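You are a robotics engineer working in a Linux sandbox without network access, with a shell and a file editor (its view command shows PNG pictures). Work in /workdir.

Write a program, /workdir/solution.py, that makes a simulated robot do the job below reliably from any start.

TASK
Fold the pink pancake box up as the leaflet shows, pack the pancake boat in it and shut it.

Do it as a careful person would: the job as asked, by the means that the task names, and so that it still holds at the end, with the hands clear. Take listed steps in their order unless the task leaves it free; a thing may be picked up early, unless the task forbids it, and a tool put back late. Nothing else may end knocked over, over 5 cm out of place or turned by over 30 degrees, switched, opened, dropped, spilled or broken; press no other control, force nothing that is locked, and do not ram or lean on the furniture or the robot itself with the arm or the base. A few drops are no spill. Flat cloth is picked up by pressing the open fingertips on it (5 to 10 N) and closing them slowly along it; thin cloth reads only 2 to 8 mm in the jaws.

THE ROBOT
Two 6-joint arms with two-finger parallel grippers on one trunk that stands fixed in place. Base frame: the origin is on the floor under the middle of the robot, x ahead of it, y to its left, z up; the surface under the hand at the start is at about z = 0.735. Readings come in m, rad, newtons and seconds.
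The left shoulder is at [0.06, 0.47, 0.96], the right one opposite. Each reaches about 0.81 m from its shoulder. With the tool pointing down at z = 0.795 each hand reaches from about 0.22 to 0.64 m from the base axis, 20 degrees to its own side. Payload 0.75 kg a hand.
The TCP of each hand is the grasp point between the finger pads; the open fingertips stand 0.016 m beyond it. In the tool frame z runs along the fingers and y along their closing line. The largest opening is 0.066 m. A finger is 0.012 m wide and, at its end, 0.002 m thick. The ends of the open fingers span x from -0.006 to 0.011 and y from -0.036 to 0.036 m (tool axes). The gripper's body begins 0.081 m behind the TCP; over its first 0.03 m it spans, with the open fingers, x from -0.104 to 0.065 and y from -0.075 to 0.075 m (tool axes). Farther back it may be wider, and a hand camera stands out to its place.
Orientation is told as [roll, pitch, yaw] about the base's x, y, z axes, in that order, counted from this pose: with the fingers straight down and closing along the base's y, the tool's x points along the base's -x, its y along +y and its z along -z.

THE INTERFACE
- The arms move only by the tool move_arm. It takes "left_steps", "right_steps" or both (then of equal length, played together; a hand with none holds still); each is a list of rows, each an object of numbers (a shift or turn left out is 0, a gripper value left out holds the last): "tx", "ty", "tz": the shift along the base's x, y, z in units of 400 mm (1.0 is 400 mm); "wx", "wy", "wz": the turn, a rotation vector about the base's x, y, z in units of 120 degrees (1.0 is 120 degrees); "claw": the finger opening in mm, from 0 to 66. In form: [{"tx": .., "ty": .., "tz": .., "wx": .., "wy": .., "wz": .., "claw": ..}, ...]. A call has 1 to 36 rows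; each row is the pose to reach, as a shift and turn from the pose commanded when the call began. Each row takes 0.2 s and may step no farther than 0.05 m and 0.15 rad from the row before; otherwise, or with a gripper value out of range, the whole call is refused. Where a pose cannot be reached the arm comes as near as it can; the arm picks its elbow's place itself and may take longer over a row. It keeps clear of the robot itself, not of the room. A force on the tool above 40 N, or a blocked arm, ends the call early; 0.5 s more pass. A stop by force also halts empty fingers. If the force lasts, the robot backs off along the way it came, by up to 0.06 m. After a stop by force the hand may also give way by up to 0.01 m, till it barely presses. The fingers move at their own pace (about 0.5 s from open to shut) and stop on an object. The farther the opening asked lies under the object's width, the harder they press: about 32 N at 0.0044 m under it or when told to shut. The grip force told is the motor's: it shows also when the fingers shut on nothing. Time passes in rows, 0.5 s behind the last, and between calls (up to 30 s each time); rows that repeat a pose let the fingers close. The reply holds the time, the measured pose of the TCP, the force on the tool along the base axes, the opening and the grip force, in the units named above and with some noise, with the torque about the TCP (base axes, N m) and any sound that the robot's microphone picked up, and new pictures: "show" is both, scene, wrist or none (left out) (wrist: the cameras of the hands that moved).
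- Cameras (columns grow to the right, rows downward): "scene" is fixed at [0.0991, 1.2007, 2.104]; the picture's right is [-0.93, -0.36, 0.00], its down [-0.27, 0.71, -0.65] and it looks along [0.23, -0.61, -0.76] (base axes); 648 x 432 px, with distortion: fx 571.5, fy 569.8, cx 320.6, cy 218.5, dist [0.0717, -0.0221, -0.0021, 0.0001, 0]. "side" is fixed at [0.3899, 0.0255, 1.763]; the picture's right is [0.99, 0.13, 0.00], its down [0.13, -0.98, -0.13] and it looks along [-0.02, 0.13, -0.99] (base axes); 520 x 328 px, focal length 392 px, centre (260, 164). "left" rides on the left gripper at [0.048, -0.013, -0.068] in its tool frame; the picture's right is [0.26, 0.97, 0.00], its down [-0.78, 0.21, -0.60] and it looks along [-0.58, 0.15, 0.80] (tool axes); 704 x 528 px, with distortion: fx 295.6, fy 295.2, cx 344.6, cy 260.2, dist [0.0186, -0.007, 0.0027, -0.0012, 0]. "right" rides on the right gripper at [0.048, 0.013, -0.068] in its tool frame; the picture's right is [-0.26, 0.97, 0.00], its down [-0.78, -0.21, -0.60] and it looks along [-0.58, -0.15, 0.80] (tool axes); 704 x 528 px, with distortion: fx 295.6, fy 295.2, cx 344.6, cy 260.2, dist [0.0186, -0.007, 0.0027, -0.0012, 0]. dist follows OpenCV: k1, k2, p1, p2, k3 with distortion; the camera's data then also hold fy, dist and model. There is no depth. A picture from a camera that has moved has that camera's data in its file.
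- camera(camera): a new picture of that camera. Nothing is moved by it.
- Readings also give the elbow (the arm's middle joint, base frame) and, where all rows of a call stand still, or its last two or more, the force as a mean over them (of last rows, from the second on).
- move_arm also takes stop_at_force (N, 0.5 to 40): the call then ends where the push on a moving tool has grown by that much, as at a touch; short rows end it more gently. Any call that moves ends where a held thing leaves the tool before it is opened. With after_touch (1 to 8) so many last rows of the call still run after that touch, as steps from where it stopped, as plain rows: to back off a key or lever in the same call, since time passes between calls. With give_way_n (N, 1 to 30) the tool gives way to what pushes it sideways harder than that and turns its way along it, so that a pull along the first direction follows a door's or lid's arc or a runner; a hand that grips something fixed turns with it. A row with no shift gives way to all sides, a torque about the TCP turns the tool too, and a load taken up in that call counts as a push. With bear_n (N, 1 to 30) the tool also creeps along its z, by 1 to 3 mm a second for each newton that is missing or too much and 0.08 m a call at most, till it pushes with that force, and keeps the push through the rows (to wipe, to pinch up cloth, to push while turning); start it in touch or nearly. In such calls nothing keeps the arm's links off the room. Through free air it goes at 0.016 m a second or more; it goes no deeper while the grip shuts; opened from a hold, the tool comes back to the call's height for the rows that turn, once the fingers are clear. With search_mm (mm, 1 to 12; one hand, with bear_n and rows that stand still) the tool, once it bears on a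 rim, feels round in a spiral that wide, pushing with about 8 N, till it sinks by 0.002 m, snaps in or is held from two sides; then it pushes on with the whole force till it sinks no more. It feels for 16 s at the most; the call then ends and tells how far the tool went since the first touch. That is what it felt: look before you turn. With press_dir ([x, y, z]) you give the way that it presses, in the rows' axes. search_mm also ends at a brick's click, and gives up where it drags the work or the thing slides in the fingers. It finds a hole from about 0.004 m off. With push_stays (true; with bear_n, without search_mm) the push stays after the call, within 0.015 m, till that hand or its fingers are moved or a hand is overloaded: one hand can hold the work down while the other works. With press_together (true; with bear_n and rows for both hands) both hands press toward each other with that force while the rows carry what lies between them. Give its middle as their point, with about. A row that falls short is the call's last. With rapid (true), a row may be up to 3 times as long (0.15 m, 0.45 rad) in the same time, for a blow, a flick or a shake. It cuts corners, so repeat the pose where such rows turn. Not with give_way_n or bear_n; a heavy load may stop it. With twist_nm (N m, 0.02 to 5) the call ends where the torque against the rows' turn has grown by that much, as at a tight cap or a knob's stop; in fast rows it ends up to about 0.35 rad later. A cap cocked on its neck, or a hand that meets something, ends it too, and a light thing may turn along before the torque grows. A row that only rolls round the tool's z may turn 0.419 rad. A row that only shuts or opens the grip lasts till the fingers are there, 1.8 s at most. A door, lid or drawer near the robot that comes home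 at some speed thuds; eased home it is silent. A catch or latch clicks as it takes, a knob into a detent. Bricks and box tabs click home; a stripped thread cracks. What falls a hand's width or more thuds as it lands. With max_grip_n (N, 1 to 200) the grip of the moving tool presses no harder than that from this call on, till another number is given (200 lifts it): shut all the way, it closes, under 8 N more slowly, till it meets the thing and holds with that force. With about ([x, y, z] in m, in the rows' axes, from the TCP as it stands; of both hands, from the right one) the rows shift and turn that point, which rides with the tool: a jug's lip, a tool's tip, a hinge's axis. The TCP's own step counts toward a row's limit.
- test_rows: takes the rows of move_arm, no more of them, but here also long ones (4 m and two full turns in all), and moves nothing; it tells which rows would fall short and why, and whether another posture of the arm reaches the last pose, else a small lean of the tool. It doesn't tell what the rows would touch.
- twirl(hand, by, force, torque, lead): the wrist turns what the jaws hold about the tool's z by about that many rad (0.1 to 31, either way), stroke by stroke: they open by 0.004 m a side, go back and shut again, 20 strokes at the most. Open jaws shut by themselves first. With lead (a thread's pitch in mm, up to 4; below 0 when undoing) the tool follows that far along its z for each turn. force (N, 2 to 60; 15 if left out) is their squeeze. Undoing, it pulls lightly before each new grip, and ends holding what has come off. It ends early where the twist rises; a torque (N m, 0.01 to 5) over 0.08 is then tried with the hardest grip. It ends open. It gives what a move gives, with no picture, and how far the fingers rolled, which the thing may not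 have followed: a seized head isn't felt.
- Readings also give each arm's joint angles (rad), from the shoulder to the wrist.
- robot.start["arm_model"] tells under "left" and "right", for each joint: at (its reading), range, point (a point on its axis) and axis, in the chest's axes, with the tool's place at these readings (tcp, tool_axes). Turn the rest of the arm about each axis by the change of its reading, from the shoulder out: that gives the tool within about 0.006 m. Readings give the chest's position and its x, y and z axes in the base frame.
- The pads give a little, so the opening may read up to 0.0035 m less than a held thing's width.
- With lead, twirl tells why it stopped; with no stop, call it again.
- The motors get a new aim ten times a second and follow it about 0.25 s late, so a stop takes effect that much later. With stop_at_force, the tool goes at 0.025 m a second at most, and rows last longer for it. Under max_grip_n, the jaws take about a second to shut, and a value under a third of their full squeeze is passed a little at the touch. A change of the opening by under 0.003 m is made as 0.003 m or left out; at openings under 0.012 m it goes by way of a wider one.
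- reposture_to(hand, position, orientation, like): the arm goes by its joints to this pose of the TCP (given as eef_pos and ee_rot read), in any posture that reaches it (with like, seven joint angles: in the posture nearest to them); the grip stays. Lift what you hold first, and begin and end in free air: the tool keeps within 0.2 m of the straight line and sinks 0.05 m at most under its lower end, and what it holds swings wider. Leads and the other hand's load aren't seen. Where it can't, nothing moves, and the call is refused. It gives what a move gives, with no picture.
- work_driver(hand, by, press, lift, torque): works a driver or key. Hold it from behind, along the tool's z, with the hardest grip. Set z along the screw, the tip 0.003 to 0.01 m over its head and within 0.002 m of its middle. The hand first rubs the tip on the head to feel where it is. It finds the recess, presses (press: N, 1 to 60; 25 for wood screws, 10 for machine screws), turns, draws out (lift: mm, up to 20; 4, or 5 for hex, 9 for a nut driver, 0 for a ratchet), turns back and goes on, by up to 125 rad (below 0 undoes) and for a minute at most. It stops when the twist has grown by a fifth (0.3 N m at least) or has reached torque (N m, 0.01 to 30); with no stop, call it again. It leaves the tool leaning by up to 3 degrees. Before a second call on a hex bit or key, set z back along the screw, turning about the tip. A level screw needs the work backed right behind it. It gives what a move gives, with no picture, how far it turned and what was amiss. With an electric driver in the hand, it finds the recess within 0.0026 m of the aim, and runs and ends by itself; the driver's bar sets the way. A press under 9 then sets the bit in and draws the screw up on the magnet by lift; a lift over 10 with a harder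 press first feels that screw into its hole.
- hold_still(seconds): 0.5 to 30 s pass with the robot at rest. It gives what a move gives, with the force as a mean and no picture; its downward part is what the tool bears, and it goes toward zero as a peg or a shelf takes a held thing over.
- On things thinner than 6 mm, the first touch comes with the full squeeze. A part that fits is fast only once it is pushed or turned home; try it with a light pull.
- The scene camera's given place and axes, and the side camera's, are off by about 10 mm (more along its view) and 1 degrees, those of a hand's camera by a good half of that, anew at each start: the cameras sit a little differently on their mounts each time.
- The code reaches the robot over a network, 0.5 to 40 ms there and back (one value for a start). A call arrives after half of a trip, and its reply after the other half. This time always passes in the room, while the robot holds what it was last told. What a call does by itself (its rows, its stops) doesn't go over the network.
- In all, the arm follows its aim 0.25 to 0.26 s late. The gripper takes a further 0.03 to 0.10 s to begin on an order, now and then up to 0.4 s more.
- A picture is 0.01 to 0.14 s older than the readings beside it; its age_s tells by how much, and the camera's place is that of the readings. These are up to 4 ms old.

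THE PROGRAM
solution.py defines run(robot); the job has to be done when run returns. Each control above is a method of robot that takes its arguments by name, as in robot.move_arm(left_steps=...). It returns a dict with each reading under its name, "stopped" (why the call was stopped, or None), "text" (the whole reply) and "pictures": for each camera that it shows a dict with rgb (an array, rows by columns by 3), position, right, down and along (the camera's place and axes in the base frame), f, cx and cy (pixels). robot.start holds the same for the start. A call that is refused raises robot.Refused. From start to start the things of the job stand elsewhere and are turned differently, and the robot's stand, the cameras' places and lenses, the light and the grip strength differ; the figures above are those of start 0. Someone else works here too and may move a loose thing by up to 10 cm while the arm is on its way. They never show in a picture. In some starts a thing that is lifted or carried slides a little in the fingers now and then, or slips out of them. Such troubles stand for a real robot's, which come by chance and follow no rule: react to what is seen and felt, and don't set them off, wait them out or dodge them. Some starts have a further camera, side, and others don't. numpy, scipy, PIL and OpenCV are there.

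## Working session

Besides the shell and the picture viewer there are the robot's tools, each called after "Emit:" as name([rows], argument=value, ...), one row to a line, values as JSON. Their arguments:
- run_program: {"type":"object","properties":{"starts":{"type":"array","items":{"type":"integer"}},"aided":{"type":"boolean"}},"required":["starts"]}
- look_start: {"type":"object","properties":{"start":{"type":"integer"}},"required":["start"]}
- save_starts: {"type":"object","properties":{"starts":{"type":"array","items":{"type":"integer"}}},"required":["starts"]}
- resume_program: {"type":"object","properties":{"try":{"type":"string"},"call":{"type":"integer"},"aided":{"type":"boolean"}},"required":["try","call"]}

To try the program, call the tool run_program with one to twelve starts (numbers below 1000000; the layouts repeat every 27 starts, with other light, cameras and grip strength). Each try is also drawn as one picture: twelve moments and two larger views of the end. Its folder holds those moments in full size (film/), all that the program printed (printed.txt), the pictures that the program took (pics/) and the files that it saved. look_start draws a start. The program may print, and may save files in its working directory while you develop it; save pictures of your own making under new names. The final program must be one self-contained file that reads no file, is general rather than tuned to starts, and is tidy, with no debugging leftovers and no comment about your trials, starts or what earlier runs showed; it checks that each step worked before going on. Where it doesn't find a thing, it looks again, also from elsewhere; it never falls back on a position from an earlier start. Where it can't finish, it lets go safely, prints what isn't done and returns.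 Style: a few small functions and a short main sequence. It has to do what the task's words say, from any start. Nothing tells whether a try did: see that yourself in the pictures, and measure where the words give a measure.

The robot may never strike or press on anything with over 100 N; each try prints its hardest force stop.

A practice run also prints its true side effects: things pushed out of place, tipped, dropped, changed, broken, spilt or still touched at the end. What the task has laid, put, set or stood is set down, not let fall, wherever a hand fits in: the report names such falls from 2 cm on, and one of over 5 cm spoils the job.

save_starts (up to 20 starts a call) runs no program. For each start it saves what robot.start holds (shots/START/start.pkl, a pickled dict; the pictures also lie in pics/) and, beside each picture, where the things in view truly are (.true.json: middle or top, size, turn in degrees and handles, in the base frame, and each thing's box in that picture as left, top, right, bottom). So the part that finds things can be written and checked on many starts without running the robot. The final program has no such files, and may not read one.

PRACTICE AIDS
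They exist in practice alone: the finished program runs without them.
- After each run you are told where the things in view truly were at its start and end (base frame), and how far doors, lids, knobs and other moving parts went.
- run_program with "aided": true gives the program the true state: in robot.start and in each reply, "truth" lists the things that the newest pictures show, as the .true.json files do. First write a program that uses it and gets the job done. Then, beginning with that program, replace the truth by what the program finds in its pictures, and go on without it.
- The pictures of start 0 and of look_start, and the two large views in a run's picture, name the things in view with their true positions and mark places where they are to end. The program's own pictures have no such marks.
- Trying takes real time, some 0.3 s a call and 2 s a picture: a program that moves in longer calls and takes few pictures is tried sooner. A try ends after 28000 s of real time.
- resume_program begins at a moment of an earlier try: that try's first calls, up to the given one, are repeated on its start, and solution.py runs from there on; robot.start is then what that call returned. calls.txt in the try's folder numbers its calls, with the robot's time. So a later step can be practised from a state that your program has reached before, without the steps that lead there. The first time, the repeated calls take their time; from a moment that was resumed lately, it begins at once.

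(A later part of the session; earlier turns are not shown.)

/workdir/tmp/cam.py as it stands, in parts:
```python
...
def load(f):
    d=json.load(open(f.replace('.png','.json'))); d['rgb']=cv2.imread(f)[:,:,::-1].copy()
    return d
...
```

View /workdir/tmp/a.png

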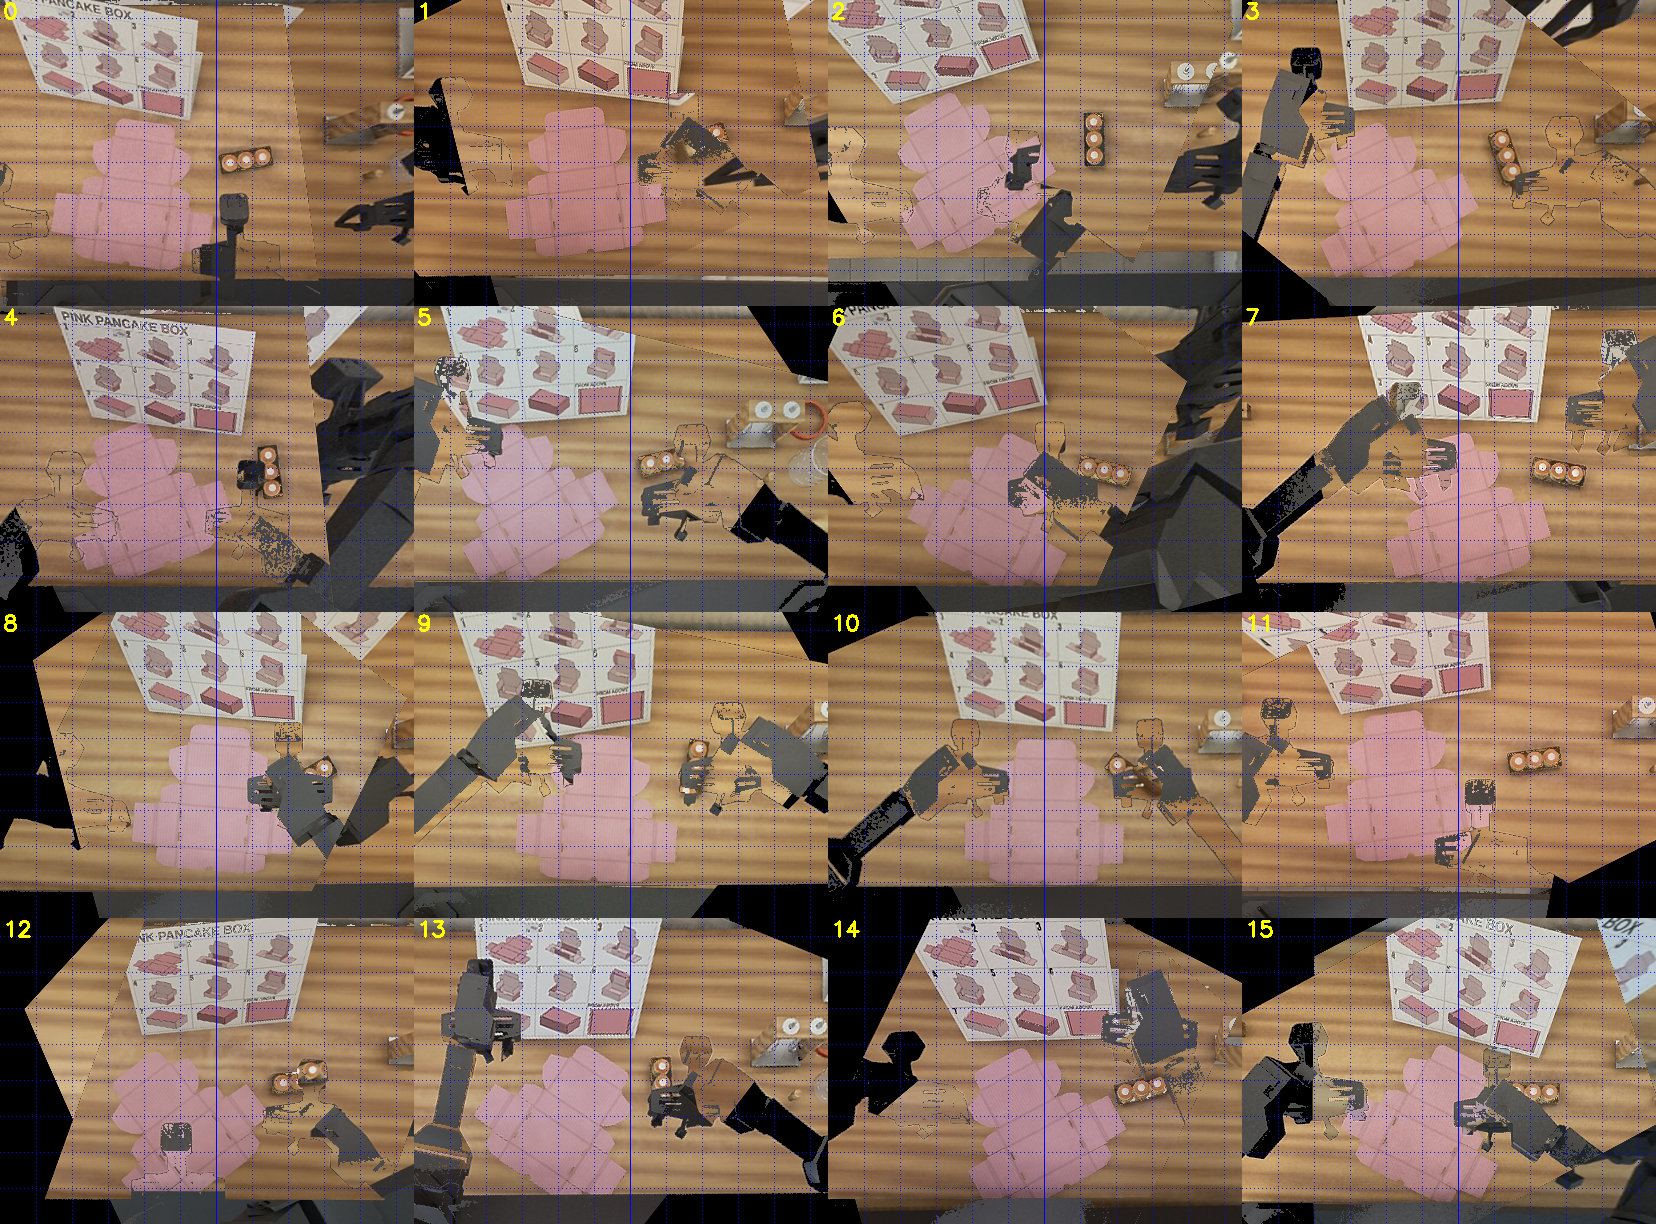

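View /workdir/tmp/b.png

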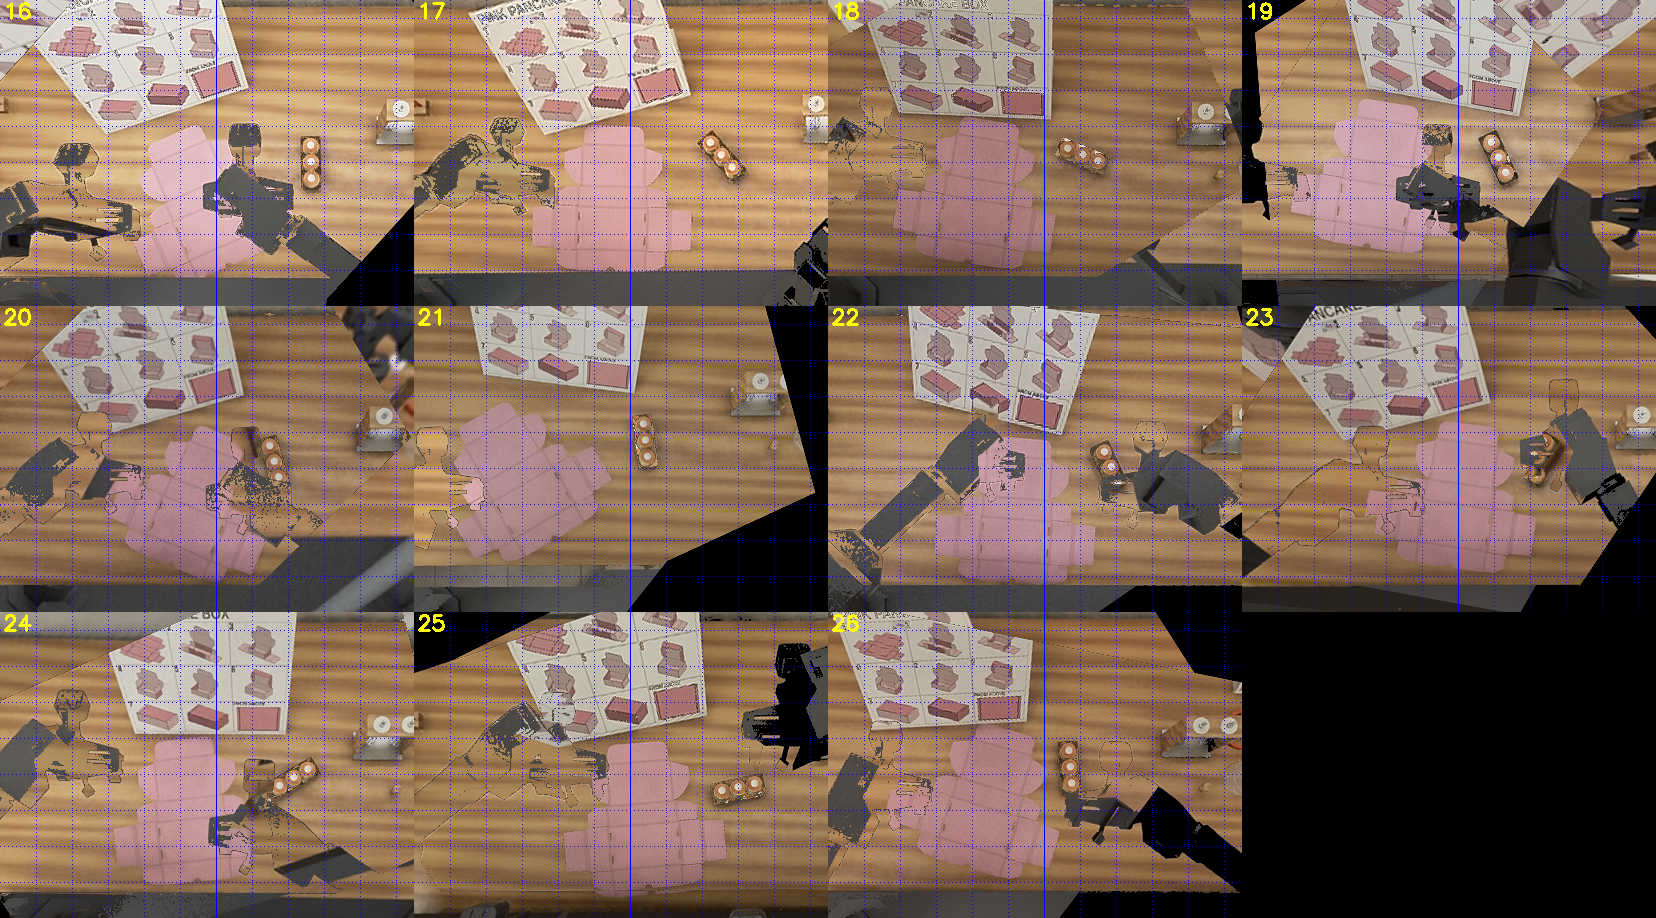

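```bash
cd /workdir
mkdir -p src; cat > src/core.py <<'E'
import cv2
import numpy as np
from scipy.ndimage import map_coordinates
from scipy.optimize import least_squares
from scipy.spatial.transform import Rotation

MM = 1e-3
DOWN = np.diag([-1.0, 1.0, -1.0])
TIP = np.array([3.4, 0.0, 16.0]) * MM
JOINTS = [0, 1, 3, 4, 5, 6]


class Unfinished(Exception):
    """A step cannot be done."""


# ---------------------------------------------------------------- geometry

def rotation(vec):
    return cv2.Rodrigues(np.asarray(vec, float))[0]


def rotvec(R):
    return Rotation.from_matrix(R).as_rotvec()


def frame(R=np.eye(3), p=(0, 0, 0)):
    T = np.eye(4)
    T[:3, :3], T[:3, 3] = R, p
    return T


def twist(x):
    return frame(rotation(x[:3]), x[3:6])


def hinge(axis, point, angle):
    R = rotation(np.multiply(axis, angle))
    return frame(R, point - R @ point)


def flat(x, y, yaw, z=0.0):
    return frame(rotation([0, 0, yaw]), [x, y, z])


def apply(T, points):
    return np.asarray(points) @ T[:3, :3].T + T[:3, 3]


def unit(v):
    return v / np.linalg.norm(v, axis=-1, keepdims=True)


def gap(A, B):
    """Shift and turn that lead from pose A to pose B."""
    return B[:3, 3] - A[:3, 3], rotvec(B[:3, :3] @ A[:3, :3].T)


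inv = np.linalg.inv


# ---------------------------------------------------------------- arms

class Arm:
    """One arm. Poses are those of the point between the fingertips."""

    def __init__(self, name, start):
        model = start["arm_model"][name]
        chest = np.array(start["chest position"])
        self.name, self.side = name, 1 if name == "left" else -1
        self.axes = unit(np.array(model["axis"])[JOINTS])
        self.points = np.array(model["point"])[JOINTS] + chest
        self.limits = np.array(model["range"])[JOINTS]
        self.q0 = np.array(model["at"])[JOINTS]
        R = Rotation.from_matrix(np.transpose(model["tool_axes"])).as_matrix()
        self.tip0 = frame(R, model["tcp"] + chest + R @ TIP)
        self.base, self.zero = np.eye(4), np.zeros(6)
        self.read(start)
        self.mount = inv(self.chain(self.q)[0]) @ camera_pose(start["pictures"][name])
        self.aim = self.q.copy()
        self.way = np.zeros(6)
        self.band = np.array([3.5, 15, 9, 14, 6, 6]) * MM
        self.sag = np.array([0, 13, 6, 0, 0, 0]) * MM
        self.goal = self.pose()

    def chain(self, q):
        T, axes, points = np.eye(4), [], []
        for axis, point, angle in zip(self.axes, self.points, q - self.q0):
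            axes.append(T[:3, :3] @ axis)
            points.append(apply(T, point))
            T = T @ hinge(axis, point, angle)
        T = T @ self.tip0
        return T, np.hstack([np.cross(axes, T[:3, 3] - points), axes]).T

    def solve(self, goal, q):
        for _ in range(40):
            T, J = self.chain(q)
            miss = np.concatenate(gap(T, goal))
            if np.abs(miss).max() < 1e-5:
                return q
            step = np.linalg.solve(J.T @ J + 1e-6 * np.eye(6), J.T @ miss)
            q = q + step / max(1, np.abs(step).max() / 0.3)
        return None

    def read(self, reply):
        R = Rotation.from_euler("xyz", reply[self.name + "_ee_rot"]).as_matrix() @ DOWN
        q = np.array(reply[self.name + "_joint angles"])[JOINTS]
        exact = self.solve(frame(R, reply[self.name + "_eef_pos"] + R @ TIP), q)
        self.q = q if exact is None else exact
        self.width = reply[self.name + "_width"]
        self.force = np.array(reply[self.name + "_wrist_force"])

    def pose(self, q=None):
        return self.base @ self.chain((self.q if q is None else q) + self.zero)[0]

    def joints(self, goal, near):
        q = self.solve(inv(self.base) @ goal, near + self.zero)
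        if q is None or np.any(q - self.zero < self.limits[:, 0] + 0.03) or np.any(q - self.zero > self.limits[:, 1] - 0.03):
            raise Unfinished(f"the {self.name} hand cannot reach {goal[:3, 3].round(3)}")
        return q - self.zero

    def lead(self, path):
        """Joint aims that make the sticky joints follow a path of poses."""
        q, aims = self.q, []
        for goal in path:
            wanted = self.joints(goal, q)
            moving = np.abs(wanted - q) > 0.7 * MM
            self.way = np.where(moving, np.sign(wanted - q), self.way)
            q = np.where(moving, wanted, q)
            aims.append(wanted - self.sag + self.band * self.way)
        self.wanted = wanted
        return aims

    def rows(self, aims, claws):
        tcp = frame(p=-TIP)
        first, rows = self.chain(self.aim)[0] @ tcp, []
        for aim, claw in zip(aims, claws):
            shift, turn = gap(first, self.chain(aim)[0] @ tcp)
            rows.append(dict(zip(("tx", "ty", "tz", "wx", "wy", "wz"), np.r_[shift / 0.4, turn / np.radians(120)].tolist())))
            if claw is not None:
                rows[-1]["claw"] = float(claw)
        return rows


def between(A, B, step):
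    shift, turn = gap(A, B)
    n = int(np.ceil(max(np.linalg.norm(shift) / step, np.linalg.norm(turn) / min(0.1, 8 * step), 1e-6)))
    return [frame(rotation(turn * k / n) @ A[:3, :3], A[:3, 3] + shift * k / n) for k in range(1, n + 1)]


class Rig:
    """Both arms and their cameras."""

    def __init__(self, robot):
        self.robot, self.reply = robot, robot.start
        self.arms = self.left, self.right = Arm("left", robot.start), Arm("right", robot.start)

    def play(self, aims, claws={}, **options):
        """Send joint aims, 36 rows a call."""
        count = max(len(a) for a in aims.values())
        for k in range(0, count, 36):
            rows = range(k, min(k + 36, count))
            part = {arm: [a[min(i, len(a) - 1)] for i in rows] for arm, a in aims.items()}
            steps = {arm.name + "_steps": arm.rows(a, [claws.get(arm)] * len(a)) for arm, a in part.items()}
            self.reply = self.robot.move_arm(**steps, **options)
            for arm in self.arms:
                arm.read(self.reply)
            for arm, a in part.items():
                arm.aim = a[-1]
            if self.reply["stopped"]:
                for arm in part:
                    arm.aim, arm.goal, arm.way = arm.q.copy(), arm.pose(), np.zeros(6)
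                return False
        return True

    def move(self, paths, speed=25, claws={}, free=True, **options):
        """Lead hands through waypoints, at most `speed` mm a row."""
        aims = {}
        for arm, waypoints in paths.items():
            path = [arm.goal]
            for goal in waypoints:
                path += between(path[-1], goal, speed * MM)
            aims[arm], arm.goal = arm.lead(path[1:]), path[-1]
        before = {arm: arm.q for arm in paths}
        done = self.play(aims, claws, **options)
        if done and free:
            for arm in paths:
                slid = (arm.q - before[arm]) * arm.way > 1.5 * MM
                arm.sag += np.where(slid, 0.7 * (arm.q - arm.wanted), 0)
        return done

    def settle(self, arms, tolerance=0.8, tries=4):
        """Creep until the fingertips are where they should be."""
        for _ in range(tries):
            off = [arm for arm in arms if np.linalg.norm(gap(arm.pose(), arm.goal)[0]) > tolerance * MM]
            if not off:
                return
            self.move({arm: [arm.goal] for arm in off})

    def grip(self, claws, rows=2, **options):
        return self.play({arm: [arm.aim] * rows for arm in claws}, claws, **options)

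    def look(self, camera):
        self.reply_look = self.robot.camera(camera=camera)
        return self.reply_look["pictures"][camera]


def hand(u, v, z, spin=0, lean=0, toward=0):
    """Fingertip pose from mm and degrees: the wrist leans toward the heading `toward`."""
    a, b = np.radians(toward), np.radians(lean)
    R = rotation([-np.sin(a) * b, np.cos(a) * b, 0]) @ rotation([0, 0, np.radians(spin)]) @ DOWN
    return frame(R, np.array([u, v, z]) * MM)


E
cat > src/vision.py <<'E'
# ---------------------------------------------------------------- pictures

CARD = 3.0
RIM = [[(-116.8, 10.5), (-116.8, 95)], [(-115, 95), (-113, 124), (-99, 149.5), (-65, 149.5)],
       [(-56, 163), (-53, 218.5), (-43, 218.5)], [(-19, 218.5), (19, 218.5)], [(43, 218.5), (53, 218.5), (56, 163)],
       [(65, 149.5), (99, 149.5), (113, 124), (114.5, 104)],
       [(128, 107), (142, 119), (168, 135.5), (207.5, 135.5), (225, 87)],
       [(233, 82.5), (260, 82.5), (272, 79.4), (280.4, 71), (283.5, 59.5), (283.5, 0)],
       [(20, 89), (42, 89)], [(-42, 89), (-20, 89)], [(42, 93.5), (20, 93.5)], [(-20, 93.5), (-42, 93.5)]]


def camera_pose(picture):
    axes = np.transpose([picture["right"], picture["down"], picture["along"]])
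    return frame(Rotation.from_matrix(axes).as_matrix(), picture["position"])


def project(picture, camera, points):
    p = apply(inv(camera), points)
    depth = np.maximum(p[..., 2], 1e-3)
    x, y = np.clip(p[..., 0] / depth, -2, 2), np.clip(p[..., 1] / depth, -2, 2)
    k1, k2, p1, p2, k3 = picture.get("dist", np.zeros(5))
    r = x * x + y * y
    g = 1 + r * (k1 + r * (k2 + r * k3))
    return np.stack([picture["f"] * (x * g + 2 * p1 * x * y + p2 * (r + 2 * x * x)) + picture["cx"],
                     picture.get("fy", picture["f"]) * (y * g + p1 * (r + 2 * y * y) + 2 * p2 * x * y) + picture["cy"]], -1)


def smooth(picture):
    if "smooth" not in picture:
        picture["smooth"] = cv2.GaussianBlur(picture["rgb"].astype(np.float32), (0, 0), 0.8) + 8
    return picture["smooth"]


def is_pink(rgb):
    return (rgb[..., 2] > 0.8 * rgb[..., 1]) & (rgb[..., 0] > 1.1 * rgb[..., 1]) & (rgb[..., 0] > 80)


def blank_edges(step=6):
    """Points on the flat blank's outline, with the way along it and the way out of it."""
    rows = []
    for line in RIM:
        for a, b in zip(np.array(line[:-1]), np.array(line[1:])):
            n, t = max(1, int(np.linalg.norm(b - a) / step)), unit(b - a)
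            for k in range(n):
                u, v = a + (b - a) * (k + 0.5) / n
                rows += [[[u, s * v, CARD], [t[0], s * t[1], 0], [-t[1], s * t[0], 0]] for s in (1, -1)]
    return np.array(rows) * MM


def finger_edges(width):
    """The same for the fingers as the hand camera sees them, about the point between the tips."""
    rows, w = [], width / MM / 2 - 0.2
    for s in (1, -1):
        for k in np.linspace(4, 35, 10):
            rows.append([[4.9 + 0.202 * k, s * (w + 2.3 + 0.433 * k), -k], [0.202, s * 0.433, -1], [1, s, 0]])
            rows.append([[-4.9 - 0.359 * k, s * (w + 0.099 * k), -k], [-0.359, s * 0.099, -1], [-1, -s, 0]])
        rows += [[[x, s * w, 0], [1, 0, 0], [0, -s, 1]] for x in np.linspace(-3, 3, 6)]
    return np.array(rows) * MM


def card_step(inside, outside):
    return (inside[..., 2] - outside[..., 2]) * is_pink(inside) * (outside[..., 0] > 70)


def finger_step(inside, outside):
    return (outside[..., 0] - inside[..., 0]) * (inside.max(-1) < 130)


def match_edges(picture, camera, edges, reach, contrast):
    """Search across each expected edge; gives the edge points that show, their pixels and normals."""
    image, points = smooth(picture), edges[:, 0]
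    at = project(picture, camera, points)
    along = project(picture, camera, points + edges[:, 1]) - at
    normal = unit(np.stack([along[:, 1], -along[:, 0]], 1) + 1e-9)
    normal *= np.sign(np.sum(normal * (project(picture, camera, points + edges[:, 2]) - at), 1))[:, None]
    offsets = np.arange(-reach - 3, reach + 3.1, 0.5)
    line = at[:, None] + normal[:, None] * offsets[:, None]
    colours = np.stack([map_coordinates(image[..., k], [line[..., 1], line[..., 0]], order=1, cval=np.nan) for k in range(3)], -1)
    slope = np.abs(colours[:, 5:-7] - colours[:, 7:-5]).max(-1)
    score = np.nan_to_num(slope * (contrast(colours[:, :-12], colours[:, 12:]) > 15))
    best, rows = np.clip(score.argmax(1), 1, score.shape[1] - 2), np.arange(len(points))
    a, b, c = (slope[rows, best + k] for k in (-1, 0, 1))
    shift = offsets[6:-6][best] + np.clip(0.25 * (a - c) / np.minimum(a - 2 * b + c, -1e-6), -0.5, 0.5)
    seen = (score[rows, best] > 4) & np.isfinite(shift)
    return points[seen], (at + normal * shift[:, None])[seen], normal[seen]


def misfit(picture, camera, match):
    points, pixels, normals = match
    return np.sum((project(picture, camera, points) - pixels) * normals, 1)


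def fit_edges(residual, x, spread, reach):
    """Robust least squares; `spread` is how far each unknown may lie from zero."""
    count = len(residual(x))
    scale = max(0.4, reach / 6)

    def cost(x):
        r = residual(x) / scale
        return np.r_[np.sign(r) * np.sqrt(np.log1p(r * r)) * 0.5, x / spread]
    return least_squares(cost, x, x_scale=spread, max_nfev=12).x if count else x


class Calibration:
    """Finds an arm's joint zeros, camera seat and place beside the flat blank."""
    SPREAD = np.r_[[0.03] * 2, 0.1, [0.03] * 3, [0.002, 0.01, 0.01, 0.03, 0.03, 0.04], [0.008] * 3, [0.005] * 3]

    def __init__(self, arm):
        self.arm, self.base, self.mount = arm, arm.base, arm.mount
        self.x, self.views = np.r_[np.zeros(6), arm.zero, np.zeros(6)], []

    def unpack(self, x):
        return twist(x[:6]) @ self.base, x[6:12], self.mount @ twist(x[12:])

    def residual(self, x):
        base, zero, mount = self.unpack(x)
        parts = []
        for picture, q, card, fingers in self.views:
            parts.append(misfit(picture, base @ self.arm.chain(q + zero)[0] @ mount, card))
            parts.append(misfit(picture, mount, fingers))
        return np.concatenate(parts)

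    def add(self, picture):
        arm, edges = self.arm, blank_edges()
        self.views.append(None)
        for reach in (40, 25, 15, 8, 4, 3) if len(self.views) < 3 else (15, 6, 3):
            self.views[-1] = (picture, arm.q, match_edges(picture, arm.pose() @ arm.mount, edges, reach, card_step),
                              match_edges(picture, arm.mount, finger_edges(arm.width), min(reach, 25), finger_step))
            self.x = fit_edges(self.residual, self.x, self.SPREAD, reach)
            arm.base, arm.zero, arm.mount = self.unpack(self.x)
        arm.goal = arm.pose()
        miss = np.abs(misfit(picture, arm.pose() @ arm.mount, self.views[-1][2]))
        return np.sum(miss < 1), len(miss), np.sum(np.abs(misfit(picture, arm.mount, self.views[-1][3])) < 1)


VIEWS = [(20, 120, 150, 0, 20, 130), (0, 130, 90, -60, 25, 90), (20, 110, 110, -110, 10, 60), (-30, 150, 60, -40, 35, 100),
         (30, 120, 100, 10, 35, 60), (-20, 110, 130, -20, 25, 170), (60, 120, 110, -140, 30, 110), (10, 110, 70, -70, 0, 0)]


def mirrored(arm, u, v, z, spin=0, lean=0, toward=0):
    """A pose given for the left hand, or its mirror image for the right one."""
    return hand(u, arm.side * v, z, arm.side * spin, lean, arm.side * toward)


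def calibrate(rig):
    fits = [Calibration(arm) for arm in rig.arms]
    for view in VIEWS:
        rig.move({arm: [mirrored(arm, *view)] for arm in rig.arms})
        for fit in fits:
            print(fit.arm.name, fit.add(rig.look(fit.arm.name)), np.degrees(fit.x[6:12]).round(1), (fit.x[15:] / MM).round(1))


E
cat > src/dev.py <<'E'
import pickle, os, time
np.set_printoptions(suppress=True, linewidth=170)
SHORT={'left':'L','right':'R','front':'f','back':'b','wall':'W','outer':'o','inner':'i','top':'t','ear':'E','lid':'lid','wing':'wing','tuck':'tuck','flap':''}
def true_box(truth):
    T={t['name']:t for t in truth}
    b=T.get('pink pancake box')
    if b is None: return None
    yaw=np.radians(b['yaw']+90)
    ys=[]
    for n,s in(('left outer wall',0),('right outer wall',np.pi),('front wall',-np.pi/2),('back wall',np.pi/2)):
        t=T.get('pink pancake box '+n)
        if t: ys.append((np.arctan2(t['axis'][1],t['axis'][0])+s-yaw+np.pi)%(2*np.pi)-np.pi)
    if ys: yaw+=np.mean(ys)
    return flat(b['centre'][0],b['centre'][1],yaw,b['centre'][2]-.001)
def state(rig,tag='',cams=()):
    truth={}
    for t in rig.reply.get('truth',[]): truth[t['name']]=t
    for c in cams:
        rig.look(c)
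        for t in rig.reply_look.get('truth',[]): truth[t['name']]=t
    s=''
    B=true_box(truth.values())
    if B is not None:
        B=inv(rig.W)@B; rig.true=B; s+='box %s %.1f t%s '%((B[:3,3]/MM).round().astype(int),np.degrees(np.arctan2(B[1,0],B[0,0])),truth['pink pancake box']['tilt'])
    rig.angles={''.join(SHORT[w] for w in n.split()[3:]):t['now'] for n,t in truth.items() if 'now' in t and n.startswith('pink')}
    s+=' '.join('%s=%d'%kv for kv in sorted(rig.angles.items()) if abs(kv[1])>.5)
    for a in rig.arms:
        if a.name+'_steps' in rig.last: s+=' | %s tip %s err %s F %s'%(a.name[0],(a.pose()[:3,3]/MM).round(1),(gap(a.goal,a.pose())[0]/MM).round(1),a.force.round().astype(int))
    extra=[l for l in rig.reply['text'].split('\n') if any(w in l for w in('sound','heard','click','stopped in','reach','thud'))]
    say('#%d'%rig.robot.n,tag,s,*extra)
def say(*a):
    with open('log.txt','a') as f: print(*a,file=f)
class Spy:
    def __init__(s,robot,n=0): s.r=robot; s.start=robot.start; s.n=n; s.Refused=robot.Refused; s.rig=None
    def __getattr__(s,k):
        f=getattr(s.r,k)
        def g(**kw):
            r=f(**kw); s.n+=1
            if s.rig is not None and k=='move_arm': s.rig.last=kw
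            return r
        return g
def save(rig,name):
    robot=rig.robot; rig.robot=None; rl=rig.__dict__.pop('reply_look',None)
    d=dict(n=robot.n,arms=[a.__dict__ for a in rig.arms],extra={k:v for k,v in rig.__dict__.items() if k not in('arms','left','right','robot','reply')})
    pickle.dump(d,open(name+'.pkl','wb')); rig.robot=robot; say('SAVED',name,'call',robot.n)
def restore(robot,path):
    d=pickle.load(open('/workdir/runs/'+path+'.pkl','rb'))
    rig=Rig.__new__(Rig); rig.robot=Spy(robot,d['n']); rig.robot.rig=rig; rig.reply=robot.start
    rig.arms=rig.left,rig.right=Arm.__new__(Arm),Arm.__new__(Arm)
    for a,v in zip(rig.arms,d['arms']): a.__dict__.update(v)
    rig.__dict__.update(d['extra'])
    return rig
def begin(robot):
    rig=Rig(Spy(robot)); rig.robot.rig=rig; rig.last={}
    rig.W=true_box(robot.start['truth'])
    for a in rig.arms: a.base=inv(rig.W); a.goal=a.pose()
    return rig


E
cat > mk.sh <<'E'
#!/bin/sh
cd /workdir/src; cat "$@" > ../solution.py; python3 -m py_compile ../solution.py
E
chmod +x mk.sh; cat > src/exp.py <<'E'
def run(robot):
    rig=begin(robot); L,R=rig.arms
    t=time.process_time()
    global print
    print=say
    calibrate(rig); say('cpu',time.process_time()-t)
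    rig.move({L:[hand(0,30,40,-90,15,90)],R:[hand(0,-260,40,0,30,-90)]},claws={L:66,R:0}); state(rig,'over')
    for k in range(3): rig.settle(rig.arms,tries=1,tolerance=.3); state(rig,'settle')
    save(rig,'cal')
    for z in (20,10,6,4,2,0,-2,-4):
        rig.move({L:[hand(0,30,z+3,-90,15,90)],R:[hand(0,-260,z,0,30,-90)]},speed=4,free=z>5); state(rig,z)
    rig.look('right');rig.look('left')
E
./mk.sh core.py vision.py dev.py exp.py
```

```text
(no output)
```

Emit:
run_program(starts=[10], aided=true)

```text
start 10: the program crashed; ended at 2 s after 2 calls; force stops 0; side effects: none; picture: runs/006_start10/film.png
truly, at the start (base frame, m): pink pancake box middle [0.305, 0.002, 0.736], turned -92.0 degrees; pancake boat middle [0.484, -0.24, 0.753], turned 55.0 degrees; pink pancake box inside top [0.309, 0.001, 0.738], turned -92.0 degrees; pink pancake box left outer wall middle [0.309, 0.129, 0.736], turned to -0.0 degrees (shut 90.0, open 0.0); pink pancake box left back ear middle [0.395, 0.12, 0.736], turned to 0.0 degrees (shut 90.0, open 0.0); pink pancake box left wall top middle [0.31, 0.161, 0.736], turned to 0.0 degrees (shut 90.0, open 0.0); pink pancake box left inner wall middle [0.311, 0.193, 0.736], turned to 0.0 degrees (shut 90.0, open 0.0); pink pancake box right inner wall middle [0.3, -0.19, 0.736], turned to 0.0 degrees (shut 90.0, open 0.0); pink pancake box back wall middle [0.393, -0.001, 0.736], turned to -0.0 degrees (shut 90.0, open 0.0); pink pancake box left front ear middle [0.222, 0.125, 0.736], turned to -0.0 degrees (shut 90.0, open 0.0); pink pancake box right wall top middle [0.301, -0.158, 0.736], turned to 0.0 degrees (shut 90.0, open 0.0); pink pancake box left lid wing middle [0.484, 0.105,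 0.736], turned to 0.0 degrees (shut 90.0, open 0.0); pink pancake box right outer wall middle [0.302, -0.126, 0.736], turned to -0.0 degrees (shut 90.0, open 0.0); pink pancake box front wall middle [0.218, 0.004, 0.736], turned to 0.0 degrees (shut 90.0, open 0.0); pink pancake box right back ear middle [0.389, -0.122, 0.736], turned to 0.0 degrees (shut 90.0, open 0.0); pink pancake box lid middle [0.48, -0.003, 0.736], turned to -0.0 degrees (shut 90.0, open 0.0)
truly, at the end (base frame, m): pink pancake box middle [0.305, 0.002, 0.736], turned -92.0 degrees; pancake boat middle [0.484, -0.24, 0.753], turned 55.0 degrees; pink pancake box inside top [0.309, 0.001, 0.738], turned -92.0 degrees; pink pancake box right outer wall middle [0.302, -0.126, 0.736], turned to -0.0 degrees (shut 90.0, open 0.0); pink pancake box right wall top middle [0.301, -0.158, 0.736], turned to 0.0 degrees (shut 90.0, open 0.0); pink pancake box left outer wall middle [0.309, 0.129, 0.736], turned to -0.0 degrees (shut 90.0, open 0.0); pink pancake box left wall top middle [0.31, 0.161, 0.736], turned to 0.0 degrees (shut 90.0, open 0.0); pink pancake box right inner wall middle [0.3, -0.19, 0.736], turned to 0.0 degrees (shut 90.0, open 0.0); pink pancake box right back ear middle [0.389, -0.122, 0.736], turned to 0.0 degrees (shut 90.0, open 0.0); pink pancake box left inner wall middle [0.311, 0.193, 0.736], turned to 0.0 degrees (shut 90.0, open 0.0); pink pancake box left back ear middle [0.395, 0.12, 0.736], turned to 0.0 degrees (shut 90.0, open 0.0); pink pancake box right front ear middle [0.215, -0.117, 0.736], turned to -0.0 degrees (shut 90.0, open 0.0); pink pancake box left front ear middle [0.222, 0.125, 0.736], turned to -0.0 degrees (shut 90.0, open 0.0); pink pancake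 box back wall middle [0.393, -0.001, 0.736], turned to -0.0 degrees (shut 90.0, open 0.0); pink pancake box right lid wing middle [0.478, -0.112, 0.736], turned to 0.0 degrees (shut 90.0, open 0.0); pink pancake box left lid wing middle [0.484, 0.105, 0.736], turned to 0.0 degrees (shut 90.0, open 0.0)
truly, parts that move: pink pancake box left outer wall turns from 90 (shut) to 0 (open) degrees: -0 at the start, -0 to -0 on the way, -0 at the end; pink pancake box left back ear turns from 90 (shut) to 0 (open) degrees: 0 at the start, 0 to 0 on the way, 0 at the end; pink pancake box left wall top turns from 90 (shut) to 0 (open) degrees: 0 at the start, 0 to 0 on the way, 0 at the end; pink pancake box left inner wall turns from 90 (shut) to 0 (open) degrees: 0 at the start, 0 to 0 on the way, 0 at the end; pink pancake box right inner wall turns from 90 (shut) to 0 (open) degrees: 0 at the start, 0 to 0 on the way, 0 at the end; pink pancake box back wall turns from 90 (shut) to 0 (open) degrees: -0 at the start, -0 to -0 on the way, -0 at the end; pink pancake box left front ear turns from 90 (shut) to 0 (open) degrees: -0 at the start, -0 to -0 on the way, -0 at the end; pink pancake box right wall top turns from 90 (shut) to 0 (open) degrees: 0 at the start, 0 to 0 on the way, 0 at the end
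Traceback (most recent call last):
  File "solution.py", line 431, in run
    calibrate(rig); say('cpu',time.process_time()-t)
    ~~~~~~~~~^^^^^
  File "solution.py", line 364, in calibrate
    print(fit.arm.name, fit.add(rig.look(fit.arm.name)), np.degrees(fit.x[6:12]).round(1), (fit.x[15:] / MM).round(1))
    ~~~~~^^^^^^^^^^^^^^^^^^^^^^^^^^^^^^^^^^^^^^^^^^^^^^^^^^^^^^^^^^^^^^^^^^^^^^^^^^^^^^^^^^^^^^^^^^^^^^^^^^^^^^^^^^^^^
  File "solution.py", line 398, in say
    with open('log.txt','a') as f: print(*a,file=f)
                                   ~~~~~^^^^^^^^^^^
TypeError: say() got an unexpected keyword argument 'file'
```

```bash
cd /workdir; cat > lg.sh <<'E'
#!/bin/sh
cd /workdir/runs; d=$(ls -dt */ | head -1); echo $d; cat $d/log.txt
E
chmod +x lg.sh; ./lg.sh
```

```text
006_start10/
```

```bash
cd /workdir; sed -i "s/with open('log.txt','a') as f: print(\*a,file=f)/with open('log.txt','a') as f: f.write(' '.join(map(str,a))+'\\\\n')/" src/dev.py; grep -n "log.txt" src/dev.py; ./mk.sh core.py vision.py dev.py exp.py
```

```text
32:    with open('log.txt','a') as f: f.write(' '.join(map(str,a))+'\n')
```

Emit:
run_program(starts=[10], aided=true)

```text
start 10: the program ran to its end; ended at 48 s after 38 calls; force stops 0; side effects: pancake box is still touched; picture: runs/007_start10/film.png
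truly, at the start (base frame, m): pink pancake box middle [0.305, 0.002, 0.736], turned -92.0 degrees; pancake boat middle [0.484, -0.24, 0.753], turned 55.0 degrees; pink pancake box inside top [0.309, 0.001, 0.738], turned -92.0 degrees; pink pancake box left outer wall middle [0.309, 0.129, 0.736], turned to -0.0 degrees (shut 90.0, open 0.0); pink pancake box left back ear middle [0.395, 0.12, 0.736], turned to 0.0 degrees (shut 90.0, open 0.0); pink pancake box left wall top middle [0.31, 0.161, 0.736], turned to 0.0 degrees (shut 90.0, open 0.0); pink pancake box left inner wall middle [0.311, 0.193, 0.736], turned to 0.0 degrees (shut 90.0, open 0.0); pink pancake box right inner wall middle [0.3, -0.19, 0.736], turned to 0.0 degrees (shut 90.0, open 0.0); pink pancake box back wall middle [0.393, -0.001, 0.736], turned to -0.0 degrees (shut 90.0, open 0.0); pink pancake box left front ear middle [0.222, 0.125, 0.736], turned to -0.0 degrees (shut 90.0, open 0.0); pink pancake box right wall top middle [0.301, -0.158, 0.736], turned to 0.0 degrees (shut 90.0, open 0.0); pink pancake box left lid wing middle [0.484, 0.105, 0.736], turned to 0.0 degrees (shut 90.0, open 0.0); pink pancake box right outer wall middle [0.302, -0.126, 0.736], turned to -0.0 degrees (shut 90.0, open 0.0); pink pancake box front wall middle [0.218, 0.004, 0.736], turned to 0.0 degrees (shut 90.0, open 0.0); pink pancake box right back ear middle [0.389, -0.122, 0.736], turned to 0.0 degrees (shut 90.0, open 0.0); pink pancake box lid middle [0.48, -0.003, 0.736], turned to -0.0 degrees (shut 90.0, open 0.0)
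truly, at the end (base frame, m): pink pancake box middle [0.305, 0.001, 0.736], turned -92.0 degrees; pancake boat middle [0.484, -0.24, 0.753], turned 55.0 degrees; pink pancake box inside top [0.309, 0.001, 0.738], turned -92.0 degrees; pink pancake box right inner wall middle [0.3, -0.191, 0.737], turned to -0.0 degrees (shut 90.0, open 0.0); pink pancake box back wall middle [0.393, -0.001, 0.736], turned to -0.0 degrees (shut 90.0, open 0.0); pink pancake box front wall middle [0.218, 0.003, 0.737], turned to 0.0 degrees (shut 90.0, open 0.0); pink pancake box left outer wall middle [0.309, 0.128, 0.737], turned to 0.0 degrees (shut 90.0, open 0.0); pink pancake box right wall top middle [0.301, -0.159, 0.737], turned to -0.0 degrees (shut 90.0, open 0.0); pink pancake box left back ear middle [0.395, 0.12, 0.737], turned to 0.0 degrees (shut 90.0, open 0.0); pink pancake box left front ear middle [0.222, 0.124, 0.737], turned to 0.0 degrees (shut 90.0, open 0.0); pink pancake box left wall top middle [0.31, 0.161, 0.737], turned to -0.0 degrees (shut 90.0, open 0.0); pink pancake box right outer wall middle [0.302, -0.126, 0.737], turned to 0.0 degrees (shut 90.0, open 0.0); pink pancake box left inner wall middle [0.311, 0.193, 0.737], turned to -0.0 degrees (shut 90.0, open 0.0); pink pancake box right back ear middle [0.389, -0.122, 0.737], turned to 0.0 degrees (shut 90.0, open 0.0); pink pancake box right front ear middle [0.215, -0.118, 0.737], turned to 0.0 degrees (shut 90.0, open 0.0); pink pancake box lid middle [0.48, -0.004, 0.737], turned to 0.0 degrees (shut 90.0, open 0.0)
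truly, parts that move: pink pancake box left outer wall turns from 90 (shut) to 0 (open) degrees: -0 at the start, -0 to -0 on the way, 0 at the end; pink pancake box left back ear turns from 90 (shut) to 0 (open) degrees: 0 at the start, 0 to 0 on the way, 0 at the end; pink pancake box left wall top turns from 90 (shut) to 0 (open) degrees: 0 at the start, 0 to 0 on the way, -0 at the end; pink pancake box left inner wall turns from 90 (shut) to 0 (open) degrees: 0 at the start, 0 to 0 on the way, -0 at the end; pink pancake box right inner wall turns from 90 (shut) to 0 (open) degrees: 0 at the start, 0 to 0 on the way, -0 at the end; pink pancake box back wall turns from 90 (shut) to 0 (open) degrees: -0 at the start, -0 to -0 on the way, -0 at the end; pink pancake box left front ear turns from 90 (shut) to 0 (open) degrees: -0 at the start, -0 to -0 on the way, 0 at the end; pink pancake box right wall top turns from 90 (shut) to 0 (open) degrees: 0 at the start, 0 to 0 on the way, -0 at the end
```

```bash
cd /workdir; ./lg.sh
```

```text
007_start10/
left (np.int64(108), 109, np.int64(51)) [ 0.  -0.   0.   0.1 -0.   0. ] [-1.9  1.1  9.1]
right (np.int64(112), 116, np.int64(52)) [ 0.   0.1  0.1 -0.7  0.5 -0.8] [0.3 2.  5.6]
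left (np.int64(131), 132, np.int64(50)) [ 0.  -0.   0.2  0.5 -0.   0.2] [-1.8  1.1  9.1]
right (np.int64(129), 138, np.int64(51)) [ 0.   0.   0.2  0.2  0.8 -3.2] [0.6 1.7 5.6]
left (np.int64(120), 126, np.int64(42)) [-0.  -0.3  0.5  0.4 -0.2 -0.2] [-1.6  1.2  9.1]
right (np.int64(107), 129, np.int64(44)) [ 0.  -0.1  0.5  0.1  0.8 -3. ] [0.9 1.6 5.7]
left (np.int64(144), 155, np.int64(52)) [-0.  -0.7  0.2  0.4 -0.  -0.1] [-1.7  1.1  9.1]
right (np.int64(130), 155, np.int64(51)) [ 0.  -0.3  0.3  0.3  1.  -3. ] [0.9 1.6 5.7]
left (np.int64(109), 116, np.int64(52)) [-0.  -0.3  0.4  0.5 -0.1 -0.3] [-1.6  1.2  9.1]
right (np.int64(84), 116, np.int64(52)) [-0.   0.1  0.4  0.3  0.9 -3.4] [0.7 1.7 5.7]
left (np.int64(105), 110, np.int64(52)) [-0.  -0.5  0.2  0.5 -0.1 -0.6] [-1.6  1.3  9.1]
right (np.int64(98), 105, np.int64(52)) [-0.   0.5  0.2  0.2  0.9 -3.7] [0.6 1.7 5.6]
left (np.int64(124), 125, np.int64(49)) [-0.  -0.5  0.3  0.5 -0.1 -0.5] [-1.6  1.3  9.1]
right (np.int64(108), 123, np.int64(49)) [-0.   0.4  0.2  0.2  0.9 -3.7] [0.7 1.7 5.7]
left (np.int64(116), 122, np.int64(52)) [-0.  -0.5  0.3  0.5 -0.  -0.4] [-1.6  1.3  9.1]
right (np.int64(114), 129, np.int64(52)) [-0.   0.9 -0.1  0.2  0.9 -3.9] [0.7 1.7 5.7]
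cpu 10.668781433000001
#25 over box [0 0 0] -0.0 t0  | l tip [-10.3  18.9  44. ] err [-10.3 -11.1   4. ] F [-3  5  2] | r tip [   1.4 -255.5   46.5] err [1.4 4.5 6.5] F [ 5  2 -4]
#26 settle box [0 0 0] -0.0 t0  | l tip [ 0.2 29.9 40.3] err [ 0.2 -0.1  0.3] F [ 4 -8 -4] | r tip [  -0.9 -260.3   38. ] err [-0.9 -0.3 -2. ] F [-3 -2  1]
#27 settle box [0 0 0] -0.0 t0  | l tip [-1.9 29.2 40.8] err [-1.9 -0.8  0.8] F [ 5 -8 -3] | r tip [   1.  -258.9   44.1] err [1.  1.1 4.1] F [ 5  2 -4]
#28 settle box [0 0 0] -0.0 t0  | l tip [ 0.6 31.8 39.5] err [ 0.6  1.8 -0.5] F [-4  6  1] | r tip [  -2.1 -260.8   37.7] err [-2.1 -0.8 -2.3] F [-4 -3  2]
SAVED cal call 28
#29 20 box [0 0 0] -0.0 t0  | l tip [-2.3 30.5 21.1] err [-2.3  0.5 -1.9] F [ 0 -1  3] | r tip [   0.8 -259.3   18.4] err [ 0.8  0.7 -1.6] F [-3 -1  4]
#30 10 box [0 0 0] -0.0 t0  | l tip [ 0.7 28.2 14.9] err [ 0.7 -1.8  1.9] F [-3  4  3] | r tip [   0.8 -260.4    9.1] err [ 0.8 -0.4 -0.9] F [-4 -2  3]
#31 6 box [0 0 0] -0.0 t0  | l tip [ 1.7 29.4  9.6] err [ 1.7 -0.6  0.6] F [-2  4  2] | r tip [  -0.1 -258.9    5.8] err [-0.1  1.1 -0.2] F [-2 -2  3]
#32 4 box [0 0 0] -0.0 t0  | l tip [-2.8 30.3  7.1] err [-2.8  0.3  0.1] F [-4  4  2] | r tip [   1.7 -257.7    5.5] err [1.7 2.3 1.5] F [ 0 -1  2]
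#33 2 box [ 0 -1  0] -0.0 t0  | l tip [ 0.2 31.2  4.6] err [ 0.2  1.2 -0.4] F [-4  5  3] | r tip [  -2.1 -259.6    2.7] err [-2.1  0.4  0.7] F [-3 -1  2]
#34 0 box [ 0 -1  0] -0.0 t0  | l tip [ 0.5 29.6  4.5] err [ 0.5 -0.4  1.5] F [ 1 -1 10] | r tip [  -2.  -259.7    1.3] err [-2.   0.3  1.3] F [-6 -6 11]
#35 -2 box [ 0 -1  0] -0.0 t0  | l tip [ 0.7 29.5  4.3] err [ 0.7 -0.5  3.3] F [ 0  1 13] | r tip [  -1.8 -259.5    1.2] err [-1.8  0.5  3.2] F [-9 -8 19]
#36 -4 box [ 0 -1  0] -0.0 t0  | l tip [ 0.8 29.4  4.1] err [ 0.8 -0.6  5.1] F [ 2  2 15] | r tip [  -1.5 -259.5    1. ] err [-1.5  0.5  5. ] F [-12 -13  29]
```

```bash
cd /workdir; python3 - <<'E'
s=open('src/core.py').read()
s=s.replace('''        self.band = np.array([3.5, 15, 9, 14, 6, 6]) * MM
        self.sag = np.array([0, 13, 6, 0, 0, 0]) * MM
''','''        self.lag = np.array([[0, -11, -6, 0, 0, 0], [3, 13, 7, 12, 5, 4]]).T * MM
        self.doubt = np.array([np.diag([8.0, 3.0]) ** 2 * MM ** 2] * 6)
''')
s=s.replace('''            moving = np.abs(wanted - q) > 0.7 * MM
            self.way = np.where(moving, np.sign(wanted - q), self.way)
            q = np.where(moving, wanted, q)
            aims.append(wanted - self.sag + self.band * self.way)
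        self.wanted = wanted
        return aims
''','''            moving = np.abs(wanted - q) > SLACK
            self.way = np.where(moving, np.sign(wanted - q), self.way)
            q = np.where(moving, wanted, q)
            aims.append(wanted + self.lag[:, 0] + self.lag[:, 1] * self.way)
        return aims

    def learn(self, before):
        """Update each joint's droop and dead band from how far it trails its aim."""
        for j in range(6):
            slid = (self.q[j] - before[j]) * self.way[j]
            self.doubt[j, 0, 0] += (1.5 * MM) ** 2 + min(0.02 * np.abs(self.q - before).max(), 4 * MM) ** 2
            h = np.array([1, self.way[j]])
            surprise = self.aim[j] - self.q[j] - h @ self.lag[j]
            if abs(slid) > MM or surprise * self.way[j] > 0:
                gain = self.doubt[j] @ h / (h @ self.doubt[j] @ h + (2 * MM) ** 2)
                self.lag[j] += gain * surprise
                self.doubt[j] -= np.outer(gain, h @ self.doubt[j])
''')
s=s.replace('''JOINTS = [0, 1, 3, 4, 5, 6]
''','''JOINTS = [0, 1, 3, 4, 5, 6]
SLACK = np.array([1, 1.2, 1.5, 4, 3, 6]) * MM
''')
s=s.replace('''                slid = (arm.q - before[arm]) * arm.way > 1.5 * MM
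                arm.sag += np.where(slid, 0.7 * (arm.q - arm.wanted), 0)
''','''                arm.learn(before[arm])
''')
s=s.replace('''            aims[arm], arm.goal = arm.lead(path[1:]), path[-1]
''','''            if speed > 6 and len(path) > 2:
                shift, turn = gap(path[-1], path[-2])
                path[-1:-1] = [frame(rotation(turn * k) @ path[-1][:3, :3], path[-1][:3, 3] + shift * k) for k in (0.4, 0.12)]
            aims[arm], arm.goal = arm.lead(path[1:]), path[-1]
''')
s=s.replace("def settle(self, arms, tolerance=0.8, tries=4):","def settle(self, arms, tolerance=1.2, tries=3):")
s+='''def finger(pose, side, claw):
    """Hand pose that puts the inner edge of one fingertip (side +1 or -1 along the tool's y) at `pose`."""
    return pose @ frame(p=[0, -side * claw / 2 * MM, 0])


'''
open('src/core.py','w').write(s)
s=open('src/vision.py').read()
s=s.replace('''            print(fit.arm.name, fit.add(rig.look(fit.arm.name)), np.degrees(fit.x[6:12]).round(1), (fit.x[15:] / MM).round(1))''','''            fit.add(rig.look(fit.arm.name))''')
open('src/vision.py','w').write(s)
E
cat > src/exp.py <<'E'
def run(robot):
    rig=begin(robot); L,R=rig.arms
    calibrate(rig)
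    for a in rig.arms: say((a.lag.T/MM).round(1).tolist())
    sc=lambda v,z,u=0:finger(hand(u,v,z,0,40,-90),-1,66)
    rig.move({L:[hand(0,0,30,-90,20,90)],R:[sc(-230,25)]},claws={L:66,R:66}); state(rig,'over')
    for k in range(3): rig.settle(rig.arms,tries=1,tolerance=.3); state(rig,'settle')
    rig.move({L:[hand(0,0,10,-90,20,90)],R:[sc(-230,8)]},speed=4); state(rig,'near')
    for a in rig.arms: say((a.lag.T/MM).round(1).tolist())
    save(rig,'cal')
    rig.move({L:[hand(0,0,0,-90,20,90)],R:[sc(-228,0)]},speed=3,free=False); state(rig,'down',['right'])
    for v in (-222,-219,-216,-213,-210,-205,-200):
        rig.move({R:[sc(v,0)]},speed=2,free=False); state(rig,v)
        if v in(-216,-200): rig.look('right')
    rig.look('left')
E
./mk.sh core.py vision.py dev.py exp.py
```

```text
(no output)
```

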